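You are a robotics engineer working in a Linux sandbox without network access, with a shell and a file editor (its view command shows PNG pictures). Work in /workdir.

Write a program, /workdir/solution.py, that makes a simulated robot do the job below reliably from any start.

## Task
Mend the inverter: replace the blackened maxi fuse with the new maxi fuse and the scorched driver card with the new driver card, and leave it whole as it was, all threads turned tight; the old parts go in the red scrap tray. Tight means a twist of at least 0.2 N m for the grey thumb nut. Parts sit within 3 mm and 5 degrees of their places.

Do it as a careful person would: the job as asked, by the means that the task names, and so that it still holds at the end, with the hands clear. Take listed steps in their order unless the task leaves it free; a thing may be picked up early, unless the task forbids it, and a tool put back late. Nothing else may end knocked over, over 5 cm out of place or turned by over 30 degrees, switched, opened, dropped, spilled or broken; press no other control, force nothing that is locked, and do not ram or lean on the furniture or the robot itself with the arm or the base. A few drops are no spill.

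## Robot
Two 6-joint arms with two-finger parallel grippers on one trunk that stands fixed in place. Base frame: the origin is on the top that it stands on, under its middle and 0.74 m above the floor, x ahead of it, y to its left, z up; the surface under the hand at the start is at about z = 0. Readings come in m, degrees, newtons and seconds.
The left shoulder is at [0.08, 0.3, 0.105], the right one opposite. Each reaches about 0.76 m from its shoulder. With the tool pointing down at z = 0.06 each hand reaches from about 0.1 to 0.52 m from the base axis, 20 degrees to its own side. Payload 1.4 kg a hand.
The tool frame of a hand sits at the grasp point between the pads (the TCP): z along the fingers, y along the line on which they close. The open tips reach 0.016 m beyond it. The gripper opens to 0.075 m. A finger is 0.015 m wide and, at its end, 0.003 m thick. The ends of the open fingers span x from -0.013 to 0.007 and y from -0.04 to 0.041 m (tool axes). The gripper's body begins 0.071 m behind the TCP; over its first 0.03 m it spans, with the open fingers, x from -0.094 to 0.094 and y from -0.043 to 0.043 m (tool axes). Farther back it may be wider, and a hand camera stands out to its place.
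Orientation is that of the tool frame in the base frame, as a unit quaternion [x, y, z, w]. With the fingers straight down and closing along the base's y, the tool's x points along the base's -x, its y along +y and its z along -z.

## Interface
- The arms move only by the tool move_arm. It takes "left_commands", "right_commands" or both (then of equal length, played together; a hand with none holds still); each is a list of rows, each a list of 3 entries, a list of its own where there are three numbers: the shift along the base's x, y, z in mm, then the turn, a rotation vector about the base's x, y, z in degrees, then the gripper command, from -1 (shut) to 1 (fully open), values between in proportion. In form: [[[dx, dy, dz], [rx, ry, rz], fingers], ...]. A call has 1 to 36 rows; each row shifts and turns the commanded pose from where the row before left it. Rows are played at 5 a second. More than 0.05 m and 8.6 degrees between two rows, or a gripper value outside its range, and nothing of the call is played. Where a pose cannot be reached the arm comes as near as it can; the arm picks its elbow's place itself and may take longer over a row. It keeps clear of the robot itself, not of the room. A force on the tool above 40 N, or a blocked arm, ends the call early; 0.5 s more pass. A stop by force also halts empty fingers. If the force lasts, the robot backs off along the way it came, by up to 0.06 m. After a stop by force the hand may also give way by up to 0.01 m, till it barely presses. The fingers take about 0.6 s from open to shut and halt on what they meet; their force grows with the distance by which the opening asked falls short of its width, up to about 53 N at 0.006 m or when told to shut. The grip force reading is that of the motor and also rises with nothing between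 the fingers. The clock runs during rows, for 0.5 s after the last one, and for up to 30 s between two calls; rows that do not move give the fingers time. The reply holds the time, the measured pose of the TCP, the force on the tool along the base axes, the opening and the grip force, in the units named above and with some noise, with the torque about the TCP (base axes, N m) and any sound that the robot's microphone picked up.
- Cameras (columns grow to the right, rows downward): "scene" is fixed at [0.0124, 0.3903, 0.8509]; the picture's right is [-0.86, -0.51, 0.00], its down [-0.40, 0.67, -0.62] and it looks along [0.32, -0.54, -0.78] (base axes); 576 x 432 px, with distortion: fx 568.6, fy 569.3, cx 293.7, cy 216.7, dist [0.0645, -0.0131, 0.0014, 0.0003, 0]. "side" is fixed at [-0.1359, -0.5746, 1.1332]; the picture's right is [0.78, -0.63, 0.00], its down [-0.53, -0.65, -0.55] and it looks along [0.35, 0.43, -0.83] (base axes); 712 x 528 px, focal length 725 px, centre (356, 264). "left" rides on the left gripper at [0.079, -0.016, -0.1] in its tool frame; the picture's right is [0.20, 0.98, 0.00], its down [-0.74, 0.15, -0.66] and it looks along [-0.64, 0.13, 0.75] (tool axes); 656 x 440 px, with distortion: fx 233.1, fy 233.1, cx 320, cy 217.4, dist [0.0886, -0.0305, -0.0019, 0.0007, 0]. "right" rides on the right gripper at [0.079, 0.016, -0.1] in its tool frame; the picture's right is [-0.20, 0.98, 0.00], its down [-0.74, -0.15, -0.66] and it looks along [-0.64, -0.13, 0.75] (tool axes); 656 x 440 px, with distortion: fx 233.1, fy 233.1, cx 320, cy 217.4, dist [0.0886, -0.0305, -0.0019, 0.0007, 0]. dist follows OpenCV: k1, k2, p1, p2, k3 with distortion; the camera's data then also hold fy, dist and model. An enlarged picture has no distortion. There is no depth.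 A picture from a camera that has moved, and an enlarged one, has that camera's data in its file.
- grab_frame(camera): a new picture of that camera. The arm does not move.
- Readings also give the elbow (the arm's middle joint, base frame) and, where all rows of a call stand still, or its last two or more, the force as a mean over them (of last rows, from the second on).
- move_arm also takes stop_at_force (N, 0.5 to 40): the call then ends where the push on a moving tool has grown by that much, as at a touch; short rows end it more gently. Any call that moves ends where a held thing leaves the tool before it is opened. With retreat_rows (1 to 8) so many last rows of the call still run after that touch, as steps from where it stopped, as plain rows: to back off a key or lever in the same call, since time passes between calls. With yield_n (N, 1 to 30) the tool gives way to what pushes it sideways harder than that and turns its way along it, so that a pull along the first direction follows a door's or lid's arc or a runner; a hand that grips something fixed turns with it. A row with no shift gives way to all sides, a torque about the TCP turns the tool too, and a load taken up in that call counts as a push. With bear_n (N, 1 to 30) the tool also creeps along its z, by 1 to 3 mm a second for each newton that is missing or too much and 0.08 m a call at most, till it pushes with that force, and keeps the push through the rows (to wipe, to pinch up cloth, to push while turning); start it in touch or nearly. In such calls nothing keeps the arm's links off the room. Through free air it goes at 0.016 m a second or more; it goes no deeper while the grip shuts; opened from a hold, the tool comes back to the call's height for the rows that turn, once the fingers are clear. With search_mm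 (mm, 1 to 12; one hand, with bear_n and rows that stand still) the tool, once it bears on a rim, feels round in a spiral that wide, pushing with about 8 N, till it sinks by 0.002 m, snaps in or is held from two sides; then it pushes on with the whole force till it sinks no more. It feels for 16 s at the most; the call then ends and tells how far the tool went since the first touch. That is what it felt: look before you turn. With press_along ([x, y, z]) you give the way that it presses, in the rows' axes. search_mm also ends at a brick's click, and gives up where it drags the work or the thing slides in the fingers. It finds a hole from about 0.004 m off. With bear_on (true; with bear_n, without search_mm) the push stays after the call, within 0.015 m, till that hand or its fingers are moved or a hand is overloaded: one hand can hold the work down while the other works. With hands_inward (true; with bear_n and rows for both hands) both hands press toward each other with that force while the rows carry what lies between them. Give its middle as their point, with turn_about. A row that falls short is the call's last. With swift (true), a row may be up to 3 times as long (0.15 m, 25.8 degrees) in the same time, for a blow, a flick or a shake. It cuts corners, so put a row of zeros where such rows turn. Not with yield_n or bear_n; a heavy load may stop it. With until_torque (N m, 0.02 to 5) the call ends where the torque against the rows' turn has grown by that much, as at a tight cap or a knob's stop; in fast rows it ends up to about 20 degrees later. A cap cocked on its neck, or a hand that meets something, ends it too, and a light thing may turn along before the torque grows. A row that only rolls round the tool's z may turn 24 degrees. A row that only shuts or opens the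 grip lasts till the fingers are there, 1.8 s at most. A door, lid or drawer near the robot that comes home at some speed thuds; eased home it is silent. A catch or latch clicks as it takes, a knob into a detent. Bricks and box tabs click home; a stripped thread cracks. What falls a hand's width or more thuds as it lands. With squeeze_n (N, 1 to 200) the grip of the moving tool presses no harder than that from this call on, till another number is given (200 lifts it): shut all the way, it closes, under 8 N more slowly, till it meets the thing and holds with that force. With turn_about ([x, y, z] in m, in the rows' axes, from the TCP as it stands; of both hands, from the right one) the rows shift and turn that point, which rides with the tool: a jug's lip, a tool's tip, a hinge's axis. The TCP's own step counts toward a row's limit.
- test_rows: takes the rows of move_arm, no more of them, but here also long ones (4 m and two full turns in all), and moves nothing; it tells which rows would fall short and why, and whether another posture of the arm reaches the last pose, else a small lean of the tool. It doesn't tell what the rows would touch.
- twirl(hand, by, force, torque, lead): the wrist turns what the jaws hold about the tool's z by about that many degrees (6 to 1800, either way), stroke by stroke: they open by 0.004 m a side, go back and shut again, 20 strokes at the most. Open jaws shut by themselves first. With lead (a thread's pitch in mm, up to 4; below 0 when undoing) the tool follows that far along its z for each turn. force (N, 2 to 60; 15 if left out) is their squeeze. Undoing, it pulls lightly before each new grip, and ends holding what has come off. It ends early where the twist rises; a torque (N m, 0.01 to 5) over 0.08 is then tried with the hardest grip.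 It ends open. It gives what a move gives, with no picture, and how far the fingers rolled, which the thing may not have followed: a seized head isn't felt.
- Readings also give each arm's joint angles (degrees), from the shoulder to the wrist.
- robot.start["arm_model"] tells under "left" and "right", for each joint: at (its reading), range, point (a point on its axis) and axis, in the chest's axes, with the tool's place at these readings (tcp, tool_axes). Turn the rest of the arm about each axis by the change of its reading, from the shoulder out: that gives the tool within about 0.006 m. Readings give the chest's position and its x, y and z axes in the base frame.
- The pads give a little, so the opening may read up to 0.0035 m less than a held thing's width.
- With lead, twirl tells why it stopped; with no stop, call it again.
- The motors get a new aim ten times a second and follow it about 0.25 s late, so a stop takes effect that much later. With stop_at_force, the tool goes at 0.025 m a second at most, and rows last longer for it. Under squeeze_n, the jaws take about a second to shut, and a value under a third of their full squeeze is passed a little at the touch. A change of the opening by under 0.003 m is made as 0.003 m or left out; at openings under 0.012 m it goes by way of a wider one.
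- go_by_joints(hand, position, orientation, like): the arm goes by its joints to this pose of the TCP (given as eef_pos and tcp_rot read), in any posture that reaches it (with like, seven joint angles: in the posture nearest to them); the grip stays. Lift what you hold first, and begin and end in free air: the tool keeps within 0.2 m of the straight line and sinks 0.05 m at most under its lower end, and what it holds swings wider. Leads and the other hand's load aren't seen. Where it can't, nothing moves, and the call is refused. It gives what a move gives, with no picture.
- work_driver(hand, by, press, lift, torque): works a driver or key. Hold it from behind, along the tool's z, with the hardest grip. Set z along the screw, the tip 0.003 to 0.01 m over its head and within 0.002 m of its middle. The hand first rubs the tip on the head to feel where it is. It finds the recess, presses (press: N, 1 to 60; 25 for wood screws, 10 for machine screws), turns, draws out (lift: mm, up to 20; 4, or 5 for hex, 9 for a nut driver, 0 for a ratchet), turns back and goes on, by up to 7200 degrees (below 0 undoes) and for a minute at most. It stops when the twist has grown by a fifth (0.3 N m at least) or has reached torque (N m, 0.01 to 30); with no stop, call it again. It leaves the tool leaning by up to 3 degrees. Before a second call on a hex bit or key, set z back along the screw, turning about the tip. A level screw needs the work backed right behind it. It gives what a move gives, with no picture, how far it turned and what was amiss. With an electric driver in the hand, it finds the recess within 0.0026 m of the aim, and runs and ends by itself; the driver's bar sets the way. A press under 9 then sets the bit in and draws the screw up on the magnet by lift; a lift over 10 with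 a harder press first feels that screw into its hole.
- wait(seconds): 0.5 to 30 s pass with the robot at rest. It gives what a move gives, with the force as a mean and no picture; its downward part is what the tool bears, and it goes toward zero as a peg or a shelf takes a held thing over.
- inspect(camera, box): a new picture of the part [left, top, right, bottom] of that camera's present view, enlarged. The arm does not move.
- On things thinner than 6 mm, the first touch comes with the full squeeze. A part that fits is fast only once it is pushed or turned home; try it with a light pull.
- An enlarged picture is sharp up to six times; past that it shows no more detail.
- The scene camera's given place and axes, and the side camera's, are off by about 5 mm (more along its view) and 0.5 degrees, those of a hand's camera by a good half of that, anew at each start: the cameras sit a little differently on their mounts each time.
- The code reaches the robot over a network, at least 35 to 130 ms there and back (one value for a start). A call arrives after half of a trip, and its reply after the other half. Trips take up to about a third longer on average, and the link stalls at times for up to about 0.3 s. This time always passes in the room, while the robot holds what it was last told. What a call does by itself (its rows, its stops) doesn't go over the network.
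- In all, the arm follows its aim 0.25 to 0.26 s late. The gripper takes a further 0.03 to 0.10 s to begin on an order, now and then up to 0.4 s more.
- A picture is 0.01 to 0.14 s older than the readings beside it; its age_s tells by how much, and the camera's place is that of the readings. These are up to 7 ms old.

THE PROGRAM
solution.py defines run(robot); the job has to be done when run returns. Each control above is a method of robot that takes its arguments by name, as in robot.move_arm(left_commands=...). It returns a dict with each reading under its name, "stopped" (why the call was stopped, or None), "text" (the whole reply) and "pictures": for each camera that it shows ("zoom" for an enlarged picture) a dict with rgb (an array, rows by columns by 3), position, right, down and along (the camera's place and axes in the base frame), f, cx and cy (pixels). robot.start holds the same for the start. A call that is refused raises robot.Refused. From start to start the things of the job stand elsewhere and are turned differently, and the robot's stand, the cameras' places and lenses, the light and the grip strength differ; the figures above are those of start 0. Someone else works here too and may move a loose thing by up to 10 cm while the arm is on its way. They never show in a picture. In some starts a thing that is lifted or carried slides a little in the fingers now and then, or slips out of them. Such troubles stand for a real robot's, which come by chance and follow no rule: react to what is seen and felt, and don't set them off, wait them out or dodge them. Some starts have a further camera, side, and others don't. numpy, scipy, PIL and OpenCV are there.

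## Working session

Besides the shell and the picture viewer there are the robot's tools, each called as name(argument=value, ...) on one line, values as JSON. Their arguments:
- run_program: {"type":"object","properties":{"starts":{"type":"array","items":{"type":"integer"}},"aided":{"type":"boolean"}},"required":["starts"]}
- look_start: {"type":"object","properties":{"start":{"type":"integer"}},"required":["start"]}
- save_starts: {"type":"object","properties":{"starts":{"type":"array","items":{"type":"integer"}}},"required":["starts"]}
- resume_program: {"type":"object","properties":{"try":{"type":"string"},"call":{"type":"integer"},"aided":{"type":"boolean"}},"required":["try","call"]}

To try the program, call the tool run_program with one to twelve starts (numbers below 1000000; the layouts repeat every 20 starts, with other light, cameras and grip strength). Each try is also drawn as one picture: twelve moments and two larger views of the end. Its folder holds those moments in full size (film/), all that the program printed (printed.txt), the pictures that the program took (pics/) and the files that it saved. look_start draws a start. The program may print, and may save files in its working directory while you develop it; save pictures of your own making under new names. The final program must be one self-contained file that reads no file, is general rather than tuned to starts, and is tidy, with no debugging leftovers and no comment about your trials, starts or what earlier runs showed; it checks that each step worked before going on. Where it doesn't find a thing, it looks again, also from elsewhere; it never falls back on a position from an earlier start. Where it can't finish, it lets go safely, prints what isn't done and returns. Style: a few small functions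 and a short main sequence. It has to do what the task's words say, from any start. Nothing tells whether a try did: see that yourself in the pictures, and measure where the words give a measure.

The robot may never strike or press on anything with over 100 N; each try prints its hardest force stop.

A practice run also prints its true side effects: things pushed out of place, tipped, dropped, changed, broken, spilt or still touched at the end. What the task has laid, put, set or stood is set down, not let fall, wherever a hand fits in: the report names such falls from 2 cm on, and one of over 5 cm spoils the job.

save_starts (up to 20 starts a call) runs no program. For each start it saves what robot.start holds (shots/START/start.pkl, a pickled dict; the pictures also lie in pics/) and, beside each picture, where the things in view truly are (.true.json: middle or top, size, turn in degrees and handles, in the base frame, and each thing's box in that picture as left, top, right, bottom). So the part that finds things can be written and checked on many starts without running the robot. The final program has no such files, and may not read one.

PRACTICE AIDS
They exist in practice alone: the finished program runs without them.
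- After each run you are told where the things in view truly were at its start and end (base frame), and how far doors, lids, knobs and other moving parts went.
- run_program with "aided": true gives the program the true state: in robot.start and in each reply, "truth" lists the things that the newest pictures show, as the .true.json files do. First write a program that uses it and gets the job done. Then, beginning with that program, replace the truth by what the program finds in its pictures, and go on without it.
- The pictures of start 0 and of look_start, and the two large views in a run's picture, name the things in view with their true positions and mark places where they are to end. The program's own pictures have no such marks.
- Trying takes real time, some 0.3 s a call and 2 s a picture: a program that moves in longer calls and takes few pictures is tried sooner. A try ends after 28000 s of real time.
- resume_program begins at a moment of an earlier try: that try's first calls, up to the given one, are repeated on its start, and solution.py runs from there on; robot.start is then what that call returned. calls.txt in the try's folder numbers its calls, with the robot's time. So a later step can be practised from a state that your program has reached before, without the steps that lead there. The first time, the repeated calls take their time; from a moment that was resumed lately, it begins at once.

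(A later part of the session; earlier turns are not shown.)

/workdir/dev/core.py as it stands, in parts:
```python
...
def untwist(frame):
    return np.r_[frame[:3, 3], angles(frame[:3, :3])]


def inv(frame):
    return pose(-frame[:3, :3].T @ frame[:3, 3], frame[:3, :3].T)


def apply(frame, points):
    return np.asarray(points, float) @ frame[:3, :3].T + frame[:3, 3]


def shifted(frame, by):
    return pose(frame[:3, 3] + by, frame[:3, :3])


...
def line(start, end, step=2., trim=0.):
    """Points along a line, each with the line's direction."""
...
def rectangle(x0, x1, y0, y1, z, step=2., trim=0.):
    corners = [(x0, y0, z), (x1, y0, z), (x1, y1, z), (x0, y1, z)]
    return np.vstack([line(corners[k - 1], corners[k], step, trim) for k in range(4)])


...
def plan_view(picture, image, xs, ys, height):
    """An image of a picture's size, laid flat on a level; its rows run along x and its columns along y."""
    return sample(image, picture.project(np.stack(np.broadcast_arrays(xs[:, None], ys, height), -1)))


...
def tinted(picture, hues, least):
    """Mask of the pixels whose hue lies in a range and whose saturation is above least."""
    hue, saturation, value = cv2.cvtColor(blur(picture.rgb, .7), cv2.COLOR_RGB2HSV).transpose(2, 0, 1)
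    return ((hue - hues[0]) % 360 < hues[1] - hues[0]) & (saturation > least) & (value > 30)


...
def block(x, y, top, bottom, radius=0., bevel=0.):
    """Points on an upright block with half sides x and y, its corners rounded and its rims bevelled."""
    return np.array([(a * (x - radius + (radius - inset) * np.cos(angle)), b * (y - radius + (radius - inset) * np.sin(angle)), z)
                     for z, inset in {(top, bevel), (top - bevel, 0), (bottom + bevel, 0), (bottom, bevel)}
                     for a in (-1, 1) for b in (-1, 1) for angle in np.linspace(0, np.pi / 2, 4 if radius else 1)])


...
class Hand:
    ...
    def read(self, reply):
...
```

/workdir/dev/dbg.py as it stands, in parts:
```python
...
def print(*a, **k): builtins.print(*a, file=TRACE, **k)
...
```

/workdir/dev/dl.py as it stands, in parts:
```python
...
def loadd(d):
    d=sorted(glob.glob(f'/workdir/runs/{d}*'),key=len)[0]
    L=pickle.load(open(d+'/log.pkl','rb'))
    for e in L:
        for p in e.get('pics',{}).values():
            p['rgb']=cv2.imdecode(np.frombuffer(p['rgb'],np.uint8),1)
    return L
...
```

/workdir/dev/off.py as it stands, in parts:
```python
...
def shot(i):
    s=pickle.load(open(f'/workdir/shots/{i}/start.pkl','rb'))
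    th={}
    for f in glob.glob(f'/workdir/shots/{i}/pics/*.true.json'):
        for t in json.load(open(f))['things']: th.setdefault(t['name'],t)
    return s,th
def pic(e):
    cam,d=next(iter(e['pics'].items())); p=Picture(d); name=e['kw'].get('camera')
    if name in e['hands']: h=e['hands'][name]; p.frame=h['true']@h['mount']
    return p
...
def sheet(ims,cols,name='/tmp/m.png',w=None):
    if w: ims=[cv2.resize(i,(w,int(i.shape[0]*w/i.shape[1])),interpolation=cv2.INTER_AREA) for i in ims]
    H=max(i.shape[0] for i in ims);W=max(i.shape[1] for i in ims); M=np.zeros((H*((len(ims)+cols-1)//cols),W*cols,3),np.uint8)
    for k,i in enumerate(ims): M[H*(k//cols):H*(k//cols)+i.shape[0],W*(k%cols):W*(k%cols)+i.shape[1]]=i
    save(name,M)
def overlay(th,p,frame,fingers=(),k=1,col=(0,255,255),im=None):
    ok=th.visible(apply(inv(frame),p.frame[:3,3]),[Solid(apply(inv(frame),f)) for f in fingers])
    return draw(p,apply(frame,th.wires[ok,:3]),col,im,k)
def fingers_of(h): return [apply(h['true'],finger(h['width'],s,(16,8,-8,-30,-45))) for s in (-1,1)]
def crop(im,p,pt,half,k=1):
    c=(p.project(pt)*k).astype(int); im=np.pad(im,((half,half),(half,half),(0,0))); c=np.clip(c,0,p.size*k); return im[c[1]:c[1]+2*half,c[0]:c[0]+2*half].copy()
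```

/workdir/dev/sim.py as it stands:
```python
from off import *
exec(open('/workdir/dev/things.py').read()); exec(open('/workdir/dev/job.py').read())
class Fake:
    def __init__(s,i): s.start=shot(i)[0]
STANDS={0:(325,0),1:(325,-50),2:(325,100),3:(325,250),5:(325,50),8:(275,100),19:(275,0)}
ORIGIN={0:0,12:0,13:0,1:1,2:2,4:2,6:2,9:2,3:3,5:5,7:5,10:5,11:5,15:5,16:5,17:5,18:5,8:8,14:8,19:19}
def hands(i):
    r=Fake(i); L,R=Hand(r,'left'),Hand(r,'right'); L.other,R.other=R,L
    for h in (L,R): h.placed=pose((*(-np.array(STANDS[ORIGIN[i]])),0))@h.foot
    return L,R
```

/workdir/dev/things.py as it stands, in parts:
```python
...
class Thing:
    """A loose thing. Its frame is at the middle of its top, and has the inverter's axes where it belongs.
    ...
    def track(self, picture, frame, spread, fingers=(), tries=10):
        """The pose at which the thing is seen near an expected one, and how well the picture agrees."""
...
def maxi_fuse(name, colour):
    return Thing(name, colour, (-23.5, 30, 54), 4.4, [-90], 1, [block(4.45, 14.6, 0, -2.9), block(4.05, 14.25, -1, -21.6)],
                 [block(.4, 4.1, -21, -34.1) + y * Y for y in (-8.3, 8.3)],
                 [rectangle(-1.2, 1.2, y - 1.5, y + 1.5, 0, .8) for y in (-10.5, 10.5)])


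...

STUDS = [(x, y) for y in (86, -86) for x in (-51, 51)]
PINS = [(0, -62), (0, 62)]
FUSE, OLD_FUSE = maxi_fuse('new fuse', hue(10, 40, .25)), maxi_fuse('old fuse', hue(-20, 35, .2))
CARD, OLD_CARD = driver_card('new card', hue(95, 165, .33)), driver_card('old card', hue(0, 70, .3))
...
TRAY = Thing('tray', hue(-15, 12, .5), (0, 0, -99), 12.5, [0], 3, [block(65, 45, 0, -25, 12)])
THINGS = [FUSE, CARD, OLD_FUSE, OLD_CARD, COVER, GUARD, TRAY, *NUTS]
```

```bash
cd /workdir; export PYTHONPATH=$PYTHONPATH:/workdir/dev; python3 - <<'E'
import re
s=open('dev/things.py').read()
s=s.replace("[block(4.45, 14.6, 0, -2.9), block(4.05, 14.25, -1, -21.6)]","[block(4.45, 14.6, 0, -2.4), block(4.05, 14.25, -1, -21.6)]")
s=s.replace("[rectangle(-1.2, 1.2, y - 1.5, y + 1.5, 0, .8) for y in (-10.5, 10.5)]","[rectangle(-1.4, 1.4, y - 1.2, y + 1.2, 0, .8) for y in (-11.4, 11.4)]")
open('dev/things.py','w').write(s)
E
grep -n "seen\|mark" runs/021_start19/trace.txt | cut -c1-170 | head -30; python3 - <<'E'
from sim import *
L=loadd('021_start19')
print([(e['n'],e['call'],e['kw'].get('camera')) for e in L if e['pics'] and e['call'] in('inspect','grab_frame')])
E
```

```text
1:resumed 019_start19/marks.pkl 433 miss 0.53 time 690.4 690.4
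2:==== mark 438 step 7 scrap the old fuse t=690
34:474 seen tray 0.97 [  63.  -172.5   33.6   -2.2    1.     1.3] change [-1.8 -1.8  0.6] [-1.2 -0.4 -0.5]
38:478 seen old fuse 0.12 [  41.6 -167.5   54.4  -12.9   26.7   52.4] change [ 0.2 -1.  -0.5] [-0.2 -0.1  1.3]
44:==== mark 484 step 8 fit the new fuse t=756
49:490 seen new fuse 0.75 [-204.9 -135.3    5.5   91.6  -52.6   90. ] change [-1.8 -6.7  1.2] [0.6 0.4 0.3]
58:503 seen new fuse 0.72 [ -20.2 -243.5   26.5  -68.1  -67.4  -69.4] change [0.7 0.4 1.3] [ 1.5  0.3 -1. ]
66:511 seen new fuse 0.90 [ -18.7 -243.4   11.4  -69.1  -71.5  -67.4] change [ 0.8  2.6 -0.7] [-1.7 -0.3  0.3]
73:521 seen new fuse 0.94 [-99.4 -44.8 116.8 -42.4 -49.3 -73.1] change [-0.2 -0.6 -0.3] [ 0.5  0.1 -0.4]
77:526 seen new fuse 0.83 [-100.5  -46.8  116.4  -40.9  -48.6  -72.1] change [-0.8 -1.8 -0.6] [1.2 0.3 1.4]
79:528 seen new fuse 0.76 [-103.2  -50.9  115.5  -42.3  -47.3  -73.5] change [-3.2 -4.2 -0.9] [ 0.1  0.8 -2. ]
89:548 seen new fuse 0.54 [-25.7  29.3  83.8   4.2   1.4   1. ] change [-1.2  1.4  4. ] [4.7 1.2 0.7]
[(441, 'grab_frame', 'right'), (443, 'grab_frame', 'right'), (456, 'grab_frame', 'left'), (458, 'grab_frame', 'left'), (473, 'grab_frame', 'left'), (474, 'inspect', 'left'), (477, 'grab_frame', 'left'), (478, 'inspect', 'left'), (483, 'grab_frame', 'left'), (484, 'inspect', 'left'), (489, 'grab_frame', 'right'), (490, 'inspect', 'right'), (502, 'grab_frame', 'right'), (503, 'inspect', 'right'), (510, 'grab_frame', 'right'), (511, 'inspect', 'right'), (521, 'inspect', 'right'), (526, 'inspect', 'left'), (528, 'inspect', 'left'), (547, 'grab_frame', 'left'), (548, 'inspect', 'left')]
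```

```bash
cd /workdir; export PYTHONPATH=$PYTHONPATH:/workdir/dev; python3 - <<'E'
from sim import *
L={e['n']:e for e in loadd('021_start19')}
ims=[]
e=L[547]; p=pic(e); ims.append(cv2.resize(p.rgb.astype(np.uint8),None,fx=1.2,fy=1.2))
e=L[548]; p=pic(e); p.frame=e['seen'][2]; print(p.size,p.focal)
h=e['hands']['left']
import time
for tries in (4,12,30):
    t=time.time(); f,s=FUSE.track(p,e['seen'][4],[3,3,3,3,3,3],fingers_of(h),tries); print(tries,s,untwist(f),time.time()-t)
ims.append(overlay(FUSE,p,f,fingers_of(h)))
sheet(ims,2)
E
```

```text
[656 444] [1042.8 1042.8]
4 0.6764280818199979 [-25.92  29.58  83.3   -0.24   0.77   0.52] 0.32950401306152344
12 0.6764280818199979 [-25.92  29.58  83.3   -0.24   0.77   0.52] 0.5751974582672119
30 0.6764280818199979 [-25.92  29.58  83.3   -0.24   0.77   0.52] 1.3411736488342285
```

View /tmp/m.png

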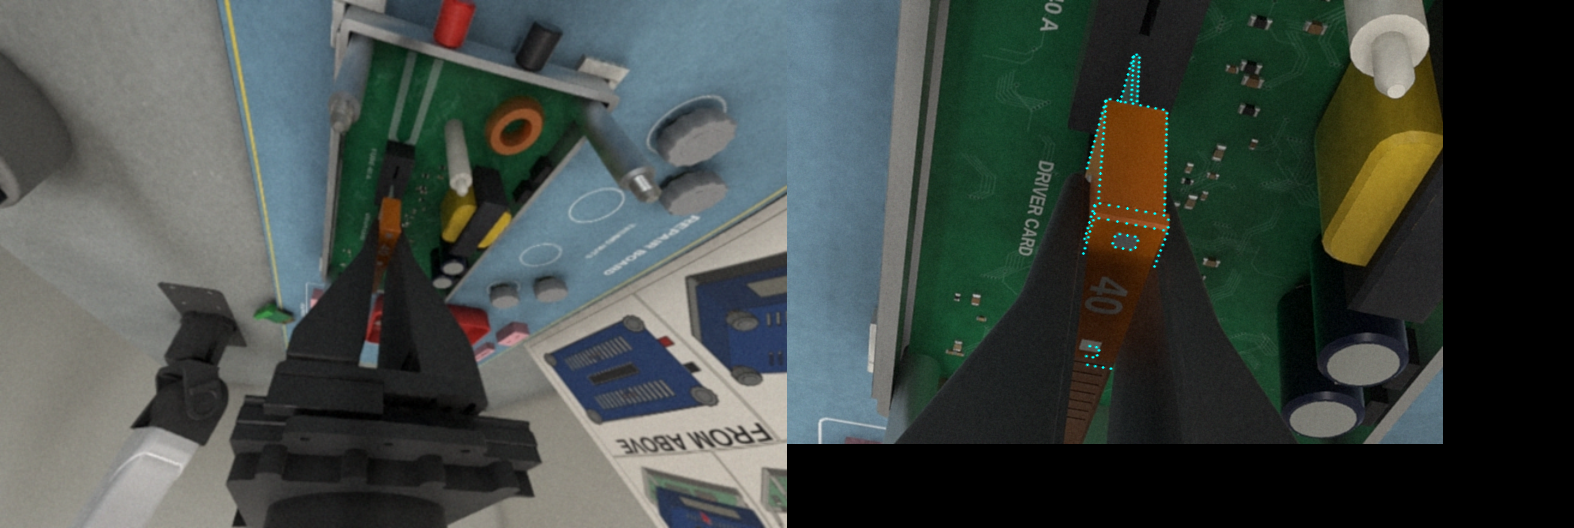

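```bash
cd /workdir; export PYTHONPATH=$PYTHONPATH:/workdir/dev; python3 - <<'E'
from sim import *
for r in ('013_start19','014_start19','020_start19','021_start19'):
    L=loadd(r)
    print(r,[(e['n'],e['call'][0],e['kw'].get('camera')[0], (e['hands'].get(e['kw']['camera'],{}).get('true',np.eye(4))[:3,3]).round().astype(int).tolist()) for e in L if e['pics'] and e['call'] in('inspect','grab_frame')])
E
ls runs/021_start19 runs/021_start19/film
```

```text
013_start19 [(216, 'g', 'l', [12, -2, 148]), (217, 'i', 'l', [12, -1, 147]), (219, 'g', 'l', [0, -20, 149]), (220, 'i', 'l', [0, -21, 150]), (222, 'g', 'l', [34, 28, 128]), (223, 'i', 'l', [35, 29, 127]), (224, 'i', 'l', [35, 29, 127]), (228, 'g', 'l', [2, -2, 117]), (237, 'i', 'l', [0, 0, 112]), (239, 'g', 'l', [-1, 1, 85]), (242, 'i', 'l', [0, 1, 83]), (247, 'g', 'l', [0, 0, 127]), (250, 'g', 'l', [133, 243, 63]), (257, 'g', 'l', [144, 244, 135]), (260, 'g', 'l', [20, 1, 155]), (261, 'i', 'l', [20, 1, 154]), (263, 'g', 'l', [0, -28, 156]), (264, 'i', 'l', [0, -29, 157]), (266, 'g', 'l', [2, 1, 126]), (267, 'i', 'l', [3, 1, 125]), (268, 'i', 'l', [3, 1, 125]), (270, 'g', 'l', [-29, 3, 113]), (271, 'i', 'l', [-29, 3, 112]), (272, 'i', 'l', [-29, 3, 112]), (274, 'g', 'l', [-18, -8, 125]), (275, 'i', 'l', [-19, -9, 125]), (276, 'i', 'l', [-19, -9, 125]), (278, 'g', 'l', [2, -8, 120]), (279, 'i', 'l', [2, -8, 120]), (280, 'i', 'l', [2, -8, 120])]
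014_start19 [(285, 'g', 'l', [-22, 33, 89]), (289, 'g', 'l', [-23, 30, 59]), (312, 'g', 'l', [-26, 32, 77]), (313, 'i', 'l', [-27, 32, 76]), (396, 'g', 'l', [-22, -23, 91]), (401, 'g', 'l', [-26, -22, 77]), (424, 'g', 'l', [-20, -22, 98]), (425, 'i', 'l', [-20, -22, 98]), (498, 'g', 'l', [22, 3, 104]), (499, 'i', 'l', [23, 4, 104]), (500, 'i', 'l', [23, 4, 104]), (502, 'g', 'l', [-31, 2, 98]), (503, 'i', 'l', [-30, 3, 98]), (504, 'i', 'l', [-30, 3, 98]), (506, 'g', 'l', [-21, -26, 111]), (507, 'i', 'l', [-21, -27, 111]), (508, 'i', 'l', [-21, -27, 111]), (510, 'g', 'l', [1, -28, 117]), (511, 'i', 'l', [1, -28, 116]), (512, 'i', 'l', [1, -28, 116])]
020_start19 []
021_start19 [(441, 'g', 'r', [-55, -161, 139]), (443, 'g', 'r', [-55, -92, 124]), (456, 'g', 'l', [-26, 102, 135]), (458, 'g', 'l', [-26, 34, 120]), (473, 'g', 'l', [65, -170, 140]), (474, 'i', 'l', [65, -170, 140]), (477, 'g', 'l', [39, -166, 60]), (478, 'i', 'l', [40, -166, 56]), (483, 'g', 'l', [36, -164, 118]), (484, 'i', 'l', [35, -165, 118]), (489, 'g', 'r', [-209, -120, 46]), (490, 'i', 'r', [-210, -120, 45]), (502, 'g', 'r', [-20, -257, 40]), (503, 'i', 'r', [-20, -256, 38]), (510, 'g', 'r', [-21, -263, 54]), (511, 'i', 'r', [-19, -262, 53]), (521, 'i', 'r', [-97, -66, 120]), (526, 'i', 'l', [-107, 9, 149]), (528, 'i', 'l', [-105, -19, 123]), (547, 'g', 'l', [-26, 30, 81]), (548, 'i', 'l', [-26, 30, 82])]
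runs/021_start19:
calls.txt
film
film.png
log.pkl
marks.pkl
pics
printed.txt
solution.py
trace.txt

runs/021_start19/film:
00_688s.png
01_691s.png
02_691s.png
03_727s.png
04_766s.png
05_766s.png
06_807s.png
07_807s.png
08_851s.png
09_897s.png
10_897s.png
11_922s.png
```

```bash
cd /workdir; export PYTHONPATH=$PYTHONPATH:/workdir/dev; cat > /tmp/a.py <<'E'
from sim import *
ims=[]
def rect(p,z):
    xs=np.arange(-45,0,.125); ys=np.arange(-62,62,.125)
    im=np.clip(255*(plan_view(p,p.rgb,xs,ys,z)/255)**.55,0,255).astype(np.uint8)
    for y in range(-60,61,10):
        c=int((y+62)*8); cv2.line(im,(c,0),(c,12),(255,255,0)); cv2.putText(im,str(y),(c-12,26),0,.45,(255,255,0))
    for x in range(-40,0,5):
        r=int((x+45)*8); cv2.line(im,(0,r),(12,r),(255,255,0)); cv2.putText(im,str(x),(14,r+4),0,.45,(255,255,0))
    return im
for r,ns in (('014_start19',(313,425,503,507)),('021_start19',(548,))):
    L={e['n']:e for e in loadd(r)}
    for n in ns: ims.append(rect(pic(L[n]),33))
sheet(ims,2)
E
python3 /tmp/a.py
```

```text
(no output)
```

View /tmp/m.png

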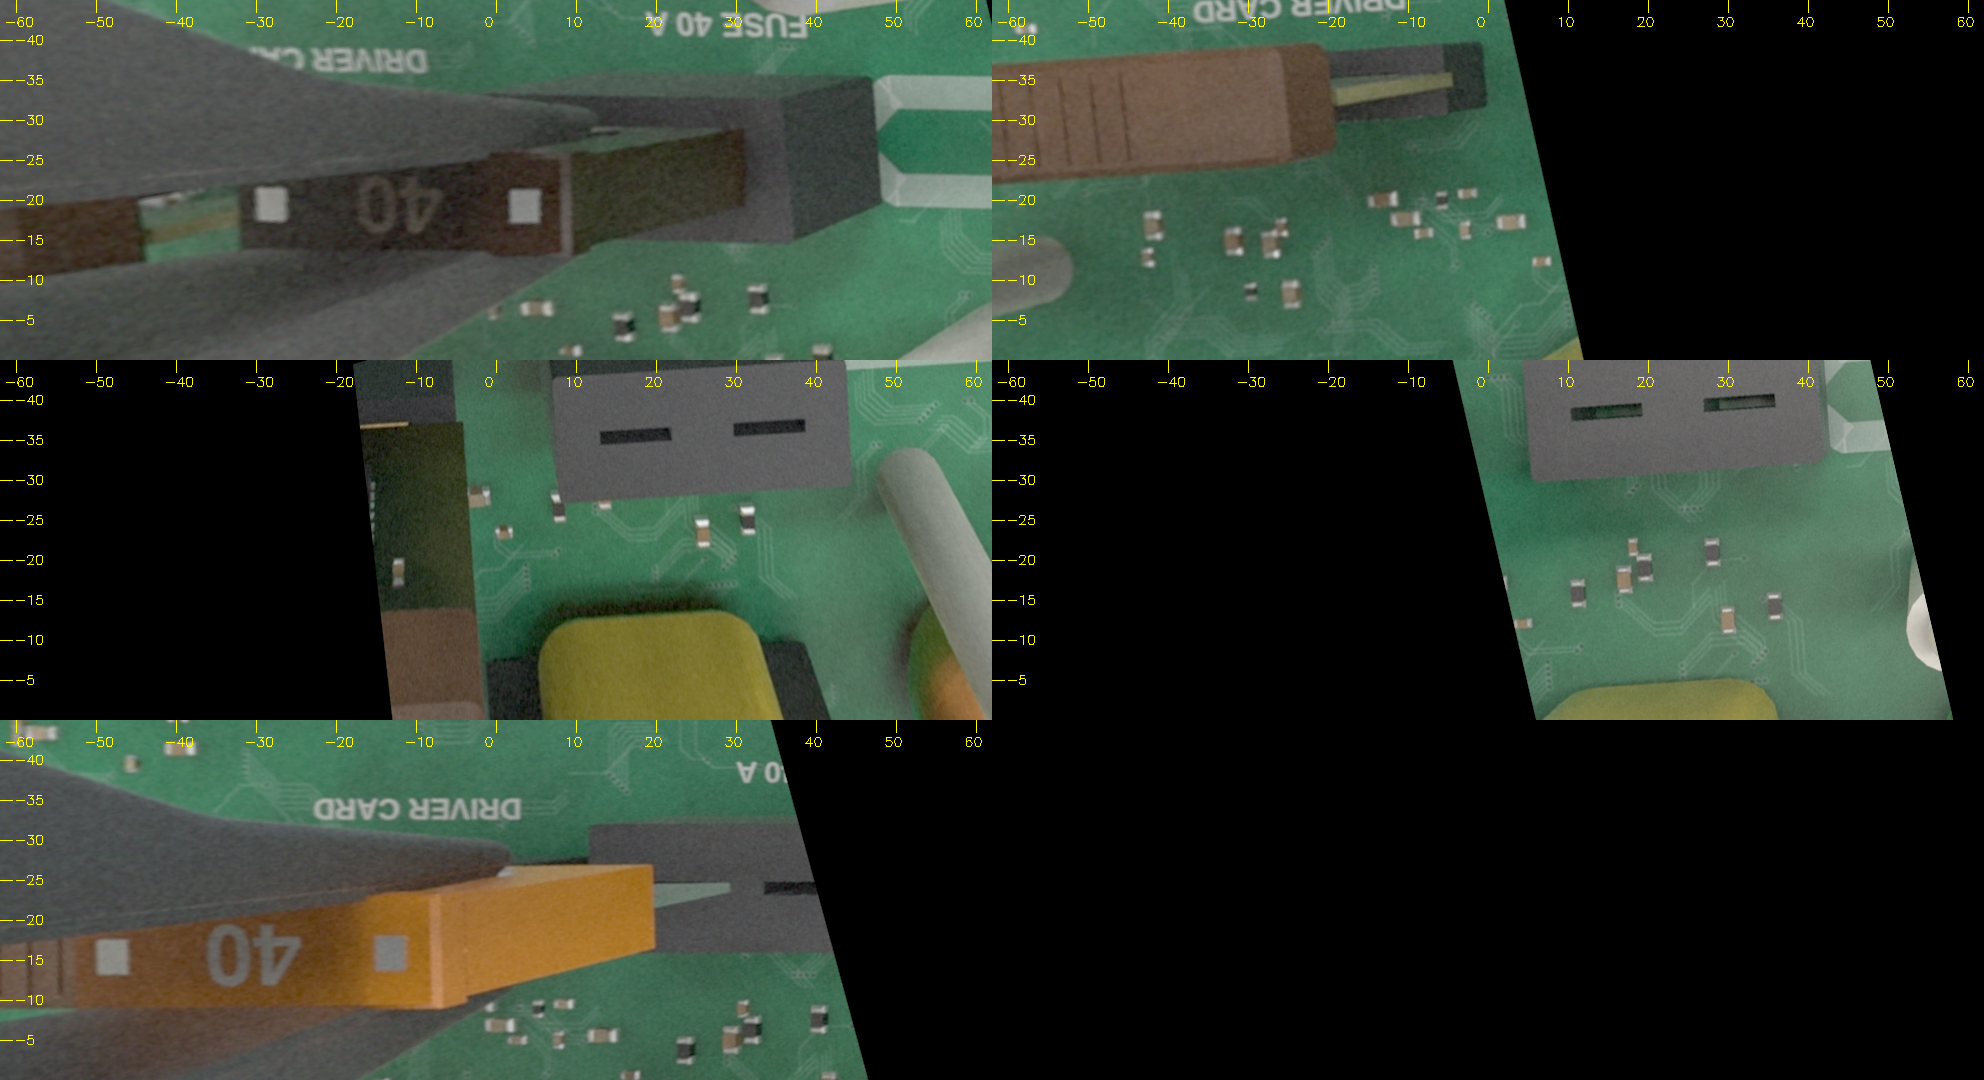

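```bash
cd /workdir; ls runs/014_start19; sed -n '/def run\|def extra\|def test/,$p' runs/014_start19/solution.py | tail -60 | cut -c1-200; cut -c1-190 runs/014_start19/trace.txt | sed -n 20,110p
```

```text
calls.txt
film
film.png
log.pkl
marks.pkl
pics
printed.txt
solution.py
trace.txt
        path = h.circling(tool(place, first), last - first, .6)
        commands = h.commands(path)
        h.opening(22); h.play(commands + [commands[-1] + h.strain(path[-1], Z * 7)], first=1, rest=1, swift=True)
        print(k, h.place - place, h.force, '%.1f' % h.width, h.reply[h.name + '_finger_force'], h.reply['time'], h.reply['stopped'] or '', end=' ')
        if h.place[2] > height + 5: break
        place = place + Z * .6; aim = aim + Z * .6
        h.opening(44); h.follow(h.circling(tool(aim, last), first - last), first=1, rest=1, swift=True); print(h.place - place)
        aim = aim - .7 * (h.place - place)
    h.rise(SAFE)

def put_nut(h, spot):
    f = tool(spot + Z * 50, h.bearing(spot)); h.travel(f); look(h); h.settle(f, 2, 1.5)
    h.glide(tool(spot + Z * 16, h.bearing(spot)), 5); show(h, 'set'); h.jaws(44); h.rise(SAFE)

def home(h):
    h.travel(h.placed @ inv(h.foot) @ tool((150, -500 * h.side, 150), -65 * h.side, 10))

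def handle_grip(h, frames):
    """Heading and pitch that reach all these places."""
    best = max(((min(8, *(h.room(tool(p, yaw, pitch)) for p in frames)) - .1 * abs(pitch - 10), yaw, pitch) for yaw in (-90, 90) for pitch in range(0, 41, 5)))
    print('grip', best)
    return best[1:]

def lift_off(h, top, lift, spot, drop, thick):
    yaw, pitch = handle_grip(h, [top, top + Z * lift, spot + Z * (top[2] + lift), spot + Z * (top[2] - drop)])
    f = tool(top, yaw, pitch)
    h.opening(thick + 20); h.travel(shifted(f, Z * 30)); look(h); h.settle(shifted(f, Z * 30), 1); h.zoom(top, 110); h.glide(f, 6); look(h); h.settle(f, 1); h.zoom(top, 50)
    h.jaws(0); show(h, 'gripped'); h.glide(shifted(f, Z * lift), 5); show(h, 'lifted', shifted(f, Z * lift)); h.settle(shifted(f, Z * lift), 2, 1.5); print(h.sag); look(h)
    g = tool(spot + Z * (top[2] + lift), yaw, pitch); h.glide(g, 20); g = tool(spot + Z * (top[2] - drop + 15), yaw, pitch); h.glide(g); look(h); h.settle(g, 2, 1.5)
    h.glide(shifted(g, -Z * 19), 4); show(h, 'set', g); h.jaws(thick + 20); h.rise(SAFE); look(h)

def views(h, point, radius, poses, tag):
    for p, yaw, pitch in poses:
        h.swing(tool(p, yaw, pitch)); look(h); h.robot.tag = tag
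        for q in point: h.zoom(np.array(q, float), radius)
        h.robot.tag = ''
def pull(h, name, top, thick):
    robot = h.robot; f = tool(top + Z * 3, -90, 10)
    h.opening(thick + 14); h.travel(shifted(f, Z * 30), 115); look(h); h.settle(shifted(f, Z * 30), 1); h.glide(f, 5); look(h); h.settle(f); h.jaws(0); show(h, 'grip', f)
    q = h.q.copy(); c = h.command.copy(); f = h.true()
    for F in range(4, 33, 3):
        h.play([c + h.strain(q, Z * F)]); show(h, 'pull %d' % F, f); print(truth(robot, name), truth(robot, 'inverter chassis'))
        if h.place[2] > f[2, 3] + 8: break
    up = shifted(f, Z * 18); h.glide(up); h.settle(up); look(h); robot.tag = 'held'; h.zoom(top, 45); robot.tag = ''; mark(robot, name)
    for d in ((0, 0), (1, 0), (2, 0), (-1.5, 0), (0, 1.5), (0, -3)):
        a = shifted(f, np.r_[d, 15]); h.glide(a); h.settle(a, .4); show(h, 'above', f)
        h.glide(shifted(f, np.r_[d, 4]), 2); show(h, 'down %s' % (d,), f); print(truth(robot, name))
    h.glide(up); h.settle(shifted(f, Z * 15), .4); h.glide(shifted(f, Z * 4), 2); q = h.q.copy(); c = h.command.copy()
    for F in range(2, 27, 4):
        h.play([c + h.strain(q, -Z * F)]); show(h, 'push %d' % F, f); print(truth(robot, name))
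    h.play([c]); h.play([c + h.strain(q, Z * k) for k in (10, 20, 25)]); h.rise(115); show(h, 'out')
def run(robot):
    robot, L, R = resume(robot, '013_start19', 280); W = L.placed @ inv(L.foot)
    try:
        for name, top, thick, y in (('blackened maxi fuse', (-23.5, 30, 54), 9, 0), ('scorched driver card', (-21.5, -24, 61), 12, 30)):
            pull(L, name, np.array(top), thick)
            f = tool((45 + y, -172, 50), -90, 10); L.travel(f); L.jaws(30); L.rise(SAFE)
        mark(robot, 'empty'); L.jaws(75)
        views(L, [(-22, 30, 33), (-22, -24, 33)], 30, [((20, 0, 110), 0, 0), ((-30, 0, 100), 0, 30), ((-20, -30, 110), -90, 0), ((0, -30, 120), -130, 0)], 'in')
    finally: dump(robot)
[[-23.0, 30.0, 45.0, -90.0, 0]]
332 above l p[-21.73  29.4   76.26] z[  0.44 -10.92] e[ 1.42 -0.15 19.25] [-0.63 -0.52 -0.15] F [0.6 0.1 1.7] T [-0.01 -0.09 -0.03] w 8.1 53.7  
333 down (1, 0) l p[-24.06  31.31  68.36] z[  0.09 -10.53] e[-0.91  1.75 11.34] [-0.23 -0.18 -0.28] F [0.8 1.  3.4] T [ 0.06  0.03 -0.04] w 7.8 53.9  
[[-23.0, 31.0, 50.0, -90.0, 1]]
342 above l p[-21.49  30.24  71.3 ] z[ -0.29 -10.11] e[ 1.66  0.68 14.28] [0.2  0.26 0.02] F [-0.8  0.9 -3.4] T [-0.02 -0.02 -0.04] w 7.8 53.9  
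343 down (2, 0) l p[-23.17  30.86  66.33] z[-0.41 -9.98] e[-0.02  1.3   9.31] [ 0.32  0.34 -0.16] F [ 2.1 -2.   5.8] T [ 0.07  0.08 -0.08] w 7.8 53.6  
[[-22.0, 31.0, 48.0, -90.0, 0]]
352 above l p[-24.6   29.65  71.32] z[ -0.13 -10.25] e[-1.45  0.09 14.3 ] [0.06 0.14 0.24] F [ 4.4 -3.6  0.4] T [0.08 0.05 0.07] w 7.8 53.6  
353 down (-1.5, 0) l p[-24.34  30.15  66.86] z[ -0.07 -10.17] e[-1.19  0.59  9.85] [ 0.13 -0.04 -0.39] F [ 1.7 -2.1  7.7] T [0.08 0.04 0.04] w 7.8 54.0  
[[-23.0, 30.0, 48.0, -90.0, 0]]
357 above l p[-23.07  31.17  72.32] z[-0.19 -9.84] e[ 0.08  1.61 15.3 ] [0.47 0.2  0.3 ] F [-2.8  5.8 -2.3] T [-0.07 -0.04 -0.06] w 7.8 53.9  
358 down (0, 1.5) l p[-23.7   30.48  66.97] z[ -0.25 -10.16] e[-0.55  0.92  9.95] [0.15 0.23 0.08] F [ 1.7 -0.1  5.6] T [0.12 0.03 0.02] w 7.8 53.5  
[[-23.0, 30.0, 48.0, -90.0, 0]]
367 above l p[-23.44  26.79  72.55] z[ -0.11 -10.5 ] e[-0.29 -2.76 15.53] [-0.2   0.04 -0.12] F [ 4.  -4.9  2. ] T [0.07 0.09 0.01] w 7.8 53.6  
368 down (0, -3) l p[-24.02  27.3   69.57] z[  0.17 -10.61] e[-0.87 -2.26 12.56] [-0.31 -0.18  0.15] F [ 3.  -2.5  9.8] T [ 0.06  0.05 -0.06] w 7.8 54.0  
[[-23.0, 27.0, 51.0, -90.0, 1]]
379 push 2 l p[-23.58  30.53  65.6 ] z[ -0.18 -10.13] e[-0.43  0.97  8.58] [ 0.17  0.08 -0.34] F [-0.2  0.9  7.8] T [ 0.05  0.08 -0.1 ] w 7.8 54.0  
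[[-23.0, 30.0, 48.0, -90.0, 0]]
380 push 6 l p[-23.63  30.68  63.42] z[ -0.2 -10.1] e[-0.48  1.12  6.4 ] [ 0.2   0.1  -0.34] F [-0.1  1.1  9.5] T [ 0.04  0.06 -0.13] w 7.8 53.9  
[[-23.0, 30.0, 45.0, -90.0, 0]]
381 push 10 l p[-24.16  30.63  62.11] z[ -0.22 -10.09] e[-1.01  1.07  5.09] [ 0.22  0.11 -0.42] F [ 1.9 -1.3 13.1] T [ 0.   -0.01 -0.17] w 7.8 54.1  
[[-23.0, 30.0, 44.0, -90.0, 0]]
382 push 14 l p[-24.56  30.44  61.  ] z[ -0.17 -10.03] e[-1.41  0.89  3.98] [ 0.27  0.04 -0.53] F [ 1.7  0.  15.5] T [ 0.    0.   -0.11] w 7.8 53.6  
[[-23.0, 30.0, 43.0, -90.0, 0]]
383 push 18 l p[-24.53  30.54  56.76] z[-0.3  -9.85] e[-1.37  0.98 -0.26] [ 0.46  0.17 -0.53] F [ 0.6  1.5 16.9] T [-0.03 -0.09 -0.14] w 7.8 54.2  ['heard: snap']
[[-23.0, 30.0, 39.0, -90.0, 0]]
384 push 22 l p[-24.6   30.66  56.38] z[-0.31 -9.84] e[-1.45  1.1  -0.64] [ 0.47  0.18 -0.53] F [ 1.4  0.6 20.7] T [ 0.07  0.   -0.11] w 7.8 53.7  
[[-23.0, 30.0, 39.0, -90.0, 0]]
385 push 26 l p[-25.19  31.35  55.13] z[-0.46 -9.62] e[-2.04  1.8  -1.89] [ 0.69  0.33 -0.54] F [-0.5  0.5 22.9] T [ 0.06 -0.03 -0.12] w 7.8 53.7  
[[-23.0, 30.0, 39.0, -90.0, 0]]
388 out l p[-29.68  38.09  94.27] z[-2.52 -7.34] F [ -4.8   4.8 -16. ] T [0.13 0.26 0.09] w 7.8 54.4  
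396 fix l 135 [ 0.95 -0.6   0.99 -0.    0.16 -0.35]
401 fix l 126 [-0.61  0.21 -1.4   0.02 -0.09 -0.07]
410 grip l p[-19.73 -22.02  78.37] z[  1.52 -10.6 ] e[ 1.77  1.98 14.37] [-0.66 -1.57 -0.12] F [-2.   1.7  4.2] T [ 0.   -0.04 -0.06] w 17.7 0.2 stopped in row 1 (left hand): the force on th
411 pull 4 l p[-25.12 -21.6   79.54] z[  0.02 -10.88] e[-5.39  0.41  1.17] [-0.29  1.53  0.01] F [-0.3 -0.1  1.9] T [ 0.04  0.12 -0.04] w 0.0 41.3  
[[-31.0, -29.0, 43.0, -86.0, 6]] [[-12.0, 2.0, 49.0, -86.0, 2]]
412 pull 7 l p[-23.54 -20.97  80.21] z[  0.61 -10.74] e[-3.81  1.05  1.83] [-0.14  0.94  0.1 ] F [ 0.2  0.7 -1.2] T [0.05 0.1  0.  ] w 0.0 41.8  
[[-32.0, -29.0, 43.0, -86.0, 4]] [[-12.0, 2.0, 49.0, -86.0, 2]]
413 pull 10 l p[-22.17 -22.57  82.18] z[  0.99 -11.08] e[-2.44 -0.55  3.81] [-0.5   0.57  0.17] F [-0.3 -0.5 -2.9] T [-0.01  0.08  0.02] w 0.0 41.3  
[[-32.0, -29.0, 43.0, -86.0, 4]] [[-12.0, 2.0, 49.0, -86.0, 2]]
414 pull 13 l p[-21.14 -24.46  89.31] z[  1.72 -12.26] e[-1.41 -2.45 10.94] [-1.7  -0.17  0.13] F [ 0.6 -0.5 -1.7] T [0.01 0.07 0.04] w 0.0 41.6  
[[-32.0, -29.0, 43.0, -86.0, 4]] [[-12.0, 2.0, 49.0, -86.0, 2]]
424 fix l 159 [ 0.07  0.25 -0.05 -0.08  0.11 -0.12]
mark 425 scorched driver card
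427 above l p[-19.96 -21.78  93.28] z[  1.48 -10.21] e[-0.23  0.23 14.91] [ 0.39  0.04 -0.02] F [-1.1 -0.4  2.1] T [0.07 0.08 0.02] w 0.0 41.7  
428 down (0, 0) l p[-19.33 -21.54  81.96] z[  1.48 -10.42] e[0.4  0.48 3.59] [0.18 0.05 0.07] F [ 2.6 -3.8  1.9] T [0.08 0.01 0.06] w 0.0 41.5  
[[-32.0, -30.0, 43.0, -86.0, 3]]
437 above l p[-19.2  -21.87  93.55] z[  1.39 -10.9 ] e[ 0.53  0.15 15.18] [-0.3   0.09 -0.23] F [ 0.4 -1.2  2.5] T [ 0.05 -0.04  0.06] w 0.0 41.3  
438 down (1, 0) l p[-18.74 -21.89  85.23] z[  1.64 -10.95] e[0.99 0.12 6.86] [-0.36 -0.13 -0.07] F [2.  0.2 2.6] T [ 0.05  0.1  -0.05] w 0.0 41.7  
[[-32.0, -30.0, 43.0, -86.0, 3]]
443 above l p[-17.66 -21.81  93.63] z[  1.62 -10.2 ] e[ 2.07  0.21 15.25] [ 0.4 -0.1  0. ] F [-1.3  1.7 -3.2] T [-0.09  0.02 -0.02] w 0.0 41.5  
444 down (2, 0) l p[-18.55 -20.47  83.86] z[  1.36 -10.15] e[1.18 1.54 5.49] [0.46 0.17 0.01] F [ 2.8 -5.8  1.3] T [ 0.1  -0.02  0.03] w 0.0 41.9  
[[-32.0, -30.0, 43.0, -86.0, 3]]
453 above l p[-20.67 -22.08  91.99] z[  1.17 -10.5 ] e[-0.94 -0.06 13.62] [0.09 0.42 0.29] F [ 3.9 -3.5  1.1] T [0.01 0.07 0.05] w 0.0 41.8  
454 down (-1.5, 0) l p[-20.71 -22.37  84.67] z[  1.2  -10.58] e[-0.98 -0.35  6.3 ] [0.02 0.37 0.2 ] F [ 3.  -4.7  2.5] T [0.04 0.06 0.03] w 0.0 41.8  
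[[-32.0, -30.0, 43.0, -86.0, 3]]
461 above l p[-19.95 -20.63  93.25] z[  1.46 -10.23] e[-0.22  1.38 14.88] [ 0.38  0.02 -0.24] F [ 1.6 -3.5  0.8] T [-0.05  0.05  0.02] w 0.0 41.9  
462 down (0, 1.5) l p[-20.8  -20.43  84.59] z[  1.19 -10.34] e[-1.07  1.58  6.22] [ 0.27  0.28 -0.29] F [ 2.1 -4.9  1.9] T [ 0.09  0.02 -0.05] w 0.0 41.6  
[[-32.0, -30.0, 43.0, -86.0, 3]]
471 above l p[-18.41 -24.32  95.72] z[  1.64 -10.63] e[ 1.32 -2.3  17.35] [-0.04 -0.02  0.48] F [-1.5  1.9 -0.8] T [ 0.01  0.02 -0.02] w 0.0 41.5  
472 down (0, -3) l p[-20.18 -24.89  84.04] z[  1.5  -10.74] e[-0.45 -2.87  5.67] [-0.15  0.06  0.2 ] F [ 1.5 -0.6  1.9] T [ 0.06 -0.01  0.05] w 0.0 41.3  
[[-32.0, -30.0, 43.0, -86.0, 3]]
483 push 2 l p[-22.2  -19.09  78.23] z[ 0.74 -9.61] e[-2.47  2.93 -0.14] [ 1.01  0.79 -0.06] F [ 2.  -5.2  2. ] T [0.08 0.   0.02] w 0.0 41.3  
[[-32.0, -30.0, 43.0, -86.0, 3]]
484 push 6 l p[-23.15 -17.41  75.71] z[ 0.49 -9.2 ] e[-3.42  4.61 -2.66] [ 1.42  1.04 -0.05] F [ 0.8 -1.9  2.8] T [ 0.08 -0.02  0.03] w 0.0 42.0  
[[-32.0, -30.0, 43.0, -86.0, 3]]
485 push 10 l p[-25.47 -14.55  71.34] z[-0.07 -8.67] e[-5.74  7.46 -7.03] [ 1.96  1.6  -0.07] F [-1.   0.6  1.7] T [ 0.08 -0.01  0.08] w 0.0 41.5  
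[[-33.0, -30.0, 43.0, -86.0, 1]]
486 push 14 l p[-25.49 -13.73  65.77] z[-0.39 -8.19] e[ -5.76   8.28 -12.6 ] [2.44 1.94 0.  ] F [-0.2 -1.5  3.7] T [0.06 0.   0.05] w 0.0 41.2  
[[-34.0, -30.0, 43.0, -86.0, 2]]
487 push 18 l p[-25.31 -12.98  55.73] z[-0.96 -7.31] e[ -5.58   9.03 -22.65] [3.33 2.53 0.09] F [1.1 0.  3.3] T [0.03 0.06 0.07] w 0.0 41.5  
[[-34.0, -30.0, 43.0, -86.0, 4]]
488 push 22 l p[-25.22 -11.69  47.78] z[-1.57 -6.3 ] e[ -5.49  10.32 -30.59] [4.35 3.16 0.21] F [ 1.  -0.4  4.1] T [0.04 0.01 0.03] w 0.0 41.8  
[[-34.0, -30.0, 43.0, -86.0, 4]]
489 push 26 l p[-25.59 -10.24  41.17] z[-2.05 -5.5 ] e[ -5.86  11.78 -37.21] [5.16 3.65 0.28] F [ 1.7 -0.1  6.2] T [-0.1   0.1   0.11] w 0.0 41.5  
[[-35.0, -30.0, 43.0, -86.0, 7]]
491 out l p[ -8.9  -32.55 135.65] z[  6.71 -18.62] F [ 1.3 -0.6 -2.4] T [-0.09  0.    0.02] w 0.0 41.7  
mark 495 empty
498 fix l 165 [-0.3   0.86  0.57  0.06  0.03 -0.1 ]
502 fix l 109 [-0.12  0.54  0.99 -0.13  0.06  0.12]
506 fix l 195 [-1.05 -0.49 -0.34  0.01  0.03 -0.07]
510 fix l 189 [ 0.42  0.14  0.96 -0.16  0.14  0.25]
```

```bash
cd /workdir; export PYTHONPATH=$PYTHONPATH:/workdir/dev; python3 - <<'E'
s=open('dev/things.py').read()
s=s.replace('''STUDS = [(x, y)''','''def socket(seat, x, y, slots):
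    return Thing('socket', lambda picture: ~tinted(picture, (95, 185), .3), seat, 8, [0], 1, [block(x, y, 0, -16)], [],
                 [rectangle(-half_x, half_x, middle - half_y, middle + half_y, 0, 1) for middle, half_x, half_y in slots])


STUDS = [(x, y)''')
s=s.replace('''THINGS = [FUSE''','''SOCKETS = {FUSE: socket((-23.5, 30, 33), 8.15, 18.5, [(y, .75, 4.4) for y in (-8.3, 8.3)]),
           CARD: socket((-21.5, -24, 29), 4, 24, [])}
THINGS = [FUSE''')
open('dev/things.py','w').write(s)
E
cat > /tmp/a.py <<'E'
from sim import *
L={e['n']:e for e in loadd('021_start19')}
ims=[]
e=L[548]; p=pic(e); p.frame=e['seen'][2]
h=e['hands']['left']
f,s=FUSE.track(p,e['seen'][4],[3,3,3,3,3,3],fingers_of(h),8); print(s,untwist(f))
S=SOCKETS[FUSE]; scr=fingers_of(h)+[apply(f,b.points) for b in FUSE.body+FUSE.trim]
for d in ((0,0,0),(2,2,0),(-2,-2,0),(2,-2,0)):
    g,s=S.track(p,shifted(S.seat,d),[2,2,.3,.3,.3,1],scr,0); print(s,untwist(g))
im=overlay(FUSE,p,f,fingers_of(h),k=2); im=overlay(S,p,g,scr,k=2,col=(255,0,255),im=im)
sheet([np.clip(255*(im/255)**.6,0,255).astype(np.uint8)[:,300:1000]],1)
E
python3 /tmp/a.py
```

```text
0.6764280818199979 [-25.92  29.58  83.3   -0.24   0.77   0.52]
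0.7542883473905743 [-24.    29.89  32.78   0.01  -0.11   0.46]
0.665001223860127 [-24.    30.43  32.8   -0.02  -0.12   0.49]
0.7480162547222078 [-23.98  29.87  32.78   0.01  -0.06   0.5 ]
0.7054289304497795 [-23.98  29.86  32.75   0.01  -0.06   0.48]
```

View /tmp/m.png

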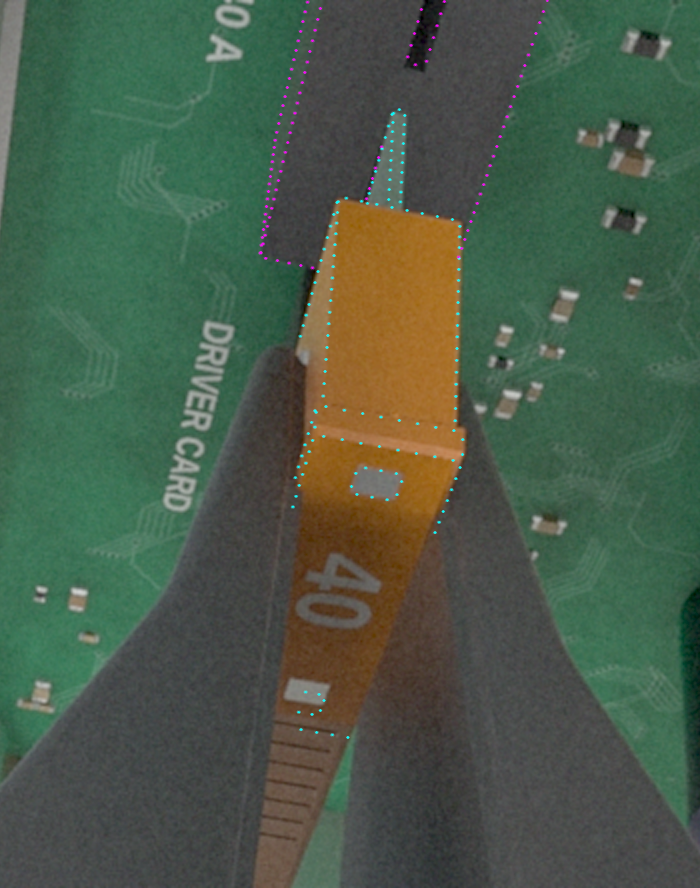

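```bash
cd /workdir; export PYTHONPATH=$PYTHONPATH:/workdir/dev; cat > /tmp/a.py <<'E'
from sim import *
L={e['n']:e for e in loadd('021_start19')}
ims=[]
for n,half in ((548,190),(528,170),(526,150),(521,170)):
    e=L[n]; p=pic(e); p.frame=e['seen'][2]; f=e['seen'][1]
    im=cv2.resize(np.clip(255*(p.rgb/255)**.65,0,255).astype(np.uint8),None,fx=3,fy=3,interpolation=cv2.INTER_CUBIC)
    c=crop(im,p,apply(f,(0,0,-12)),half*2+100,3); ims.append(cv2.resize(c,(900,900)))
    print(n,apply(inv(f),p.frame[:3,3]),p.focal)
sheet(ims,2,w=800)
print([t for t in shot(0)[1].values() if 'new' in t['name']])
E
python3 /tmp/a.py
```

```text
548 [-17.46 108.89  75.35] [1042.8 1042.8]
528 [-27.54 100.97 120.93] [1079.3 1079.3]
526 [-19.01 107.36 147.63] [833.9 833.9]
521 [  88.43  -16.69 -121.57] [1042.8 1042.8]
[{'name': 'new maxi fuse', 'centre': [0.237, -0.144, 0.013], 'size': [0.029, 0.009, 0.034], 'yaw': -103.0, 'tilt': 90, 'foot_top_z': [0.008, 0.017], 'box': [355, 336, 374, 357]}, {'name': 'new driver card', 'centre': [0.181, -0.296, 0.007], 'size': [0.05, 0.012, 0.04], 'yaw': 58.0, 'tilt': 78, 'foot_top_z': [-0.006, 0.02], 'box': [390, 414, 416, 449]}]
```

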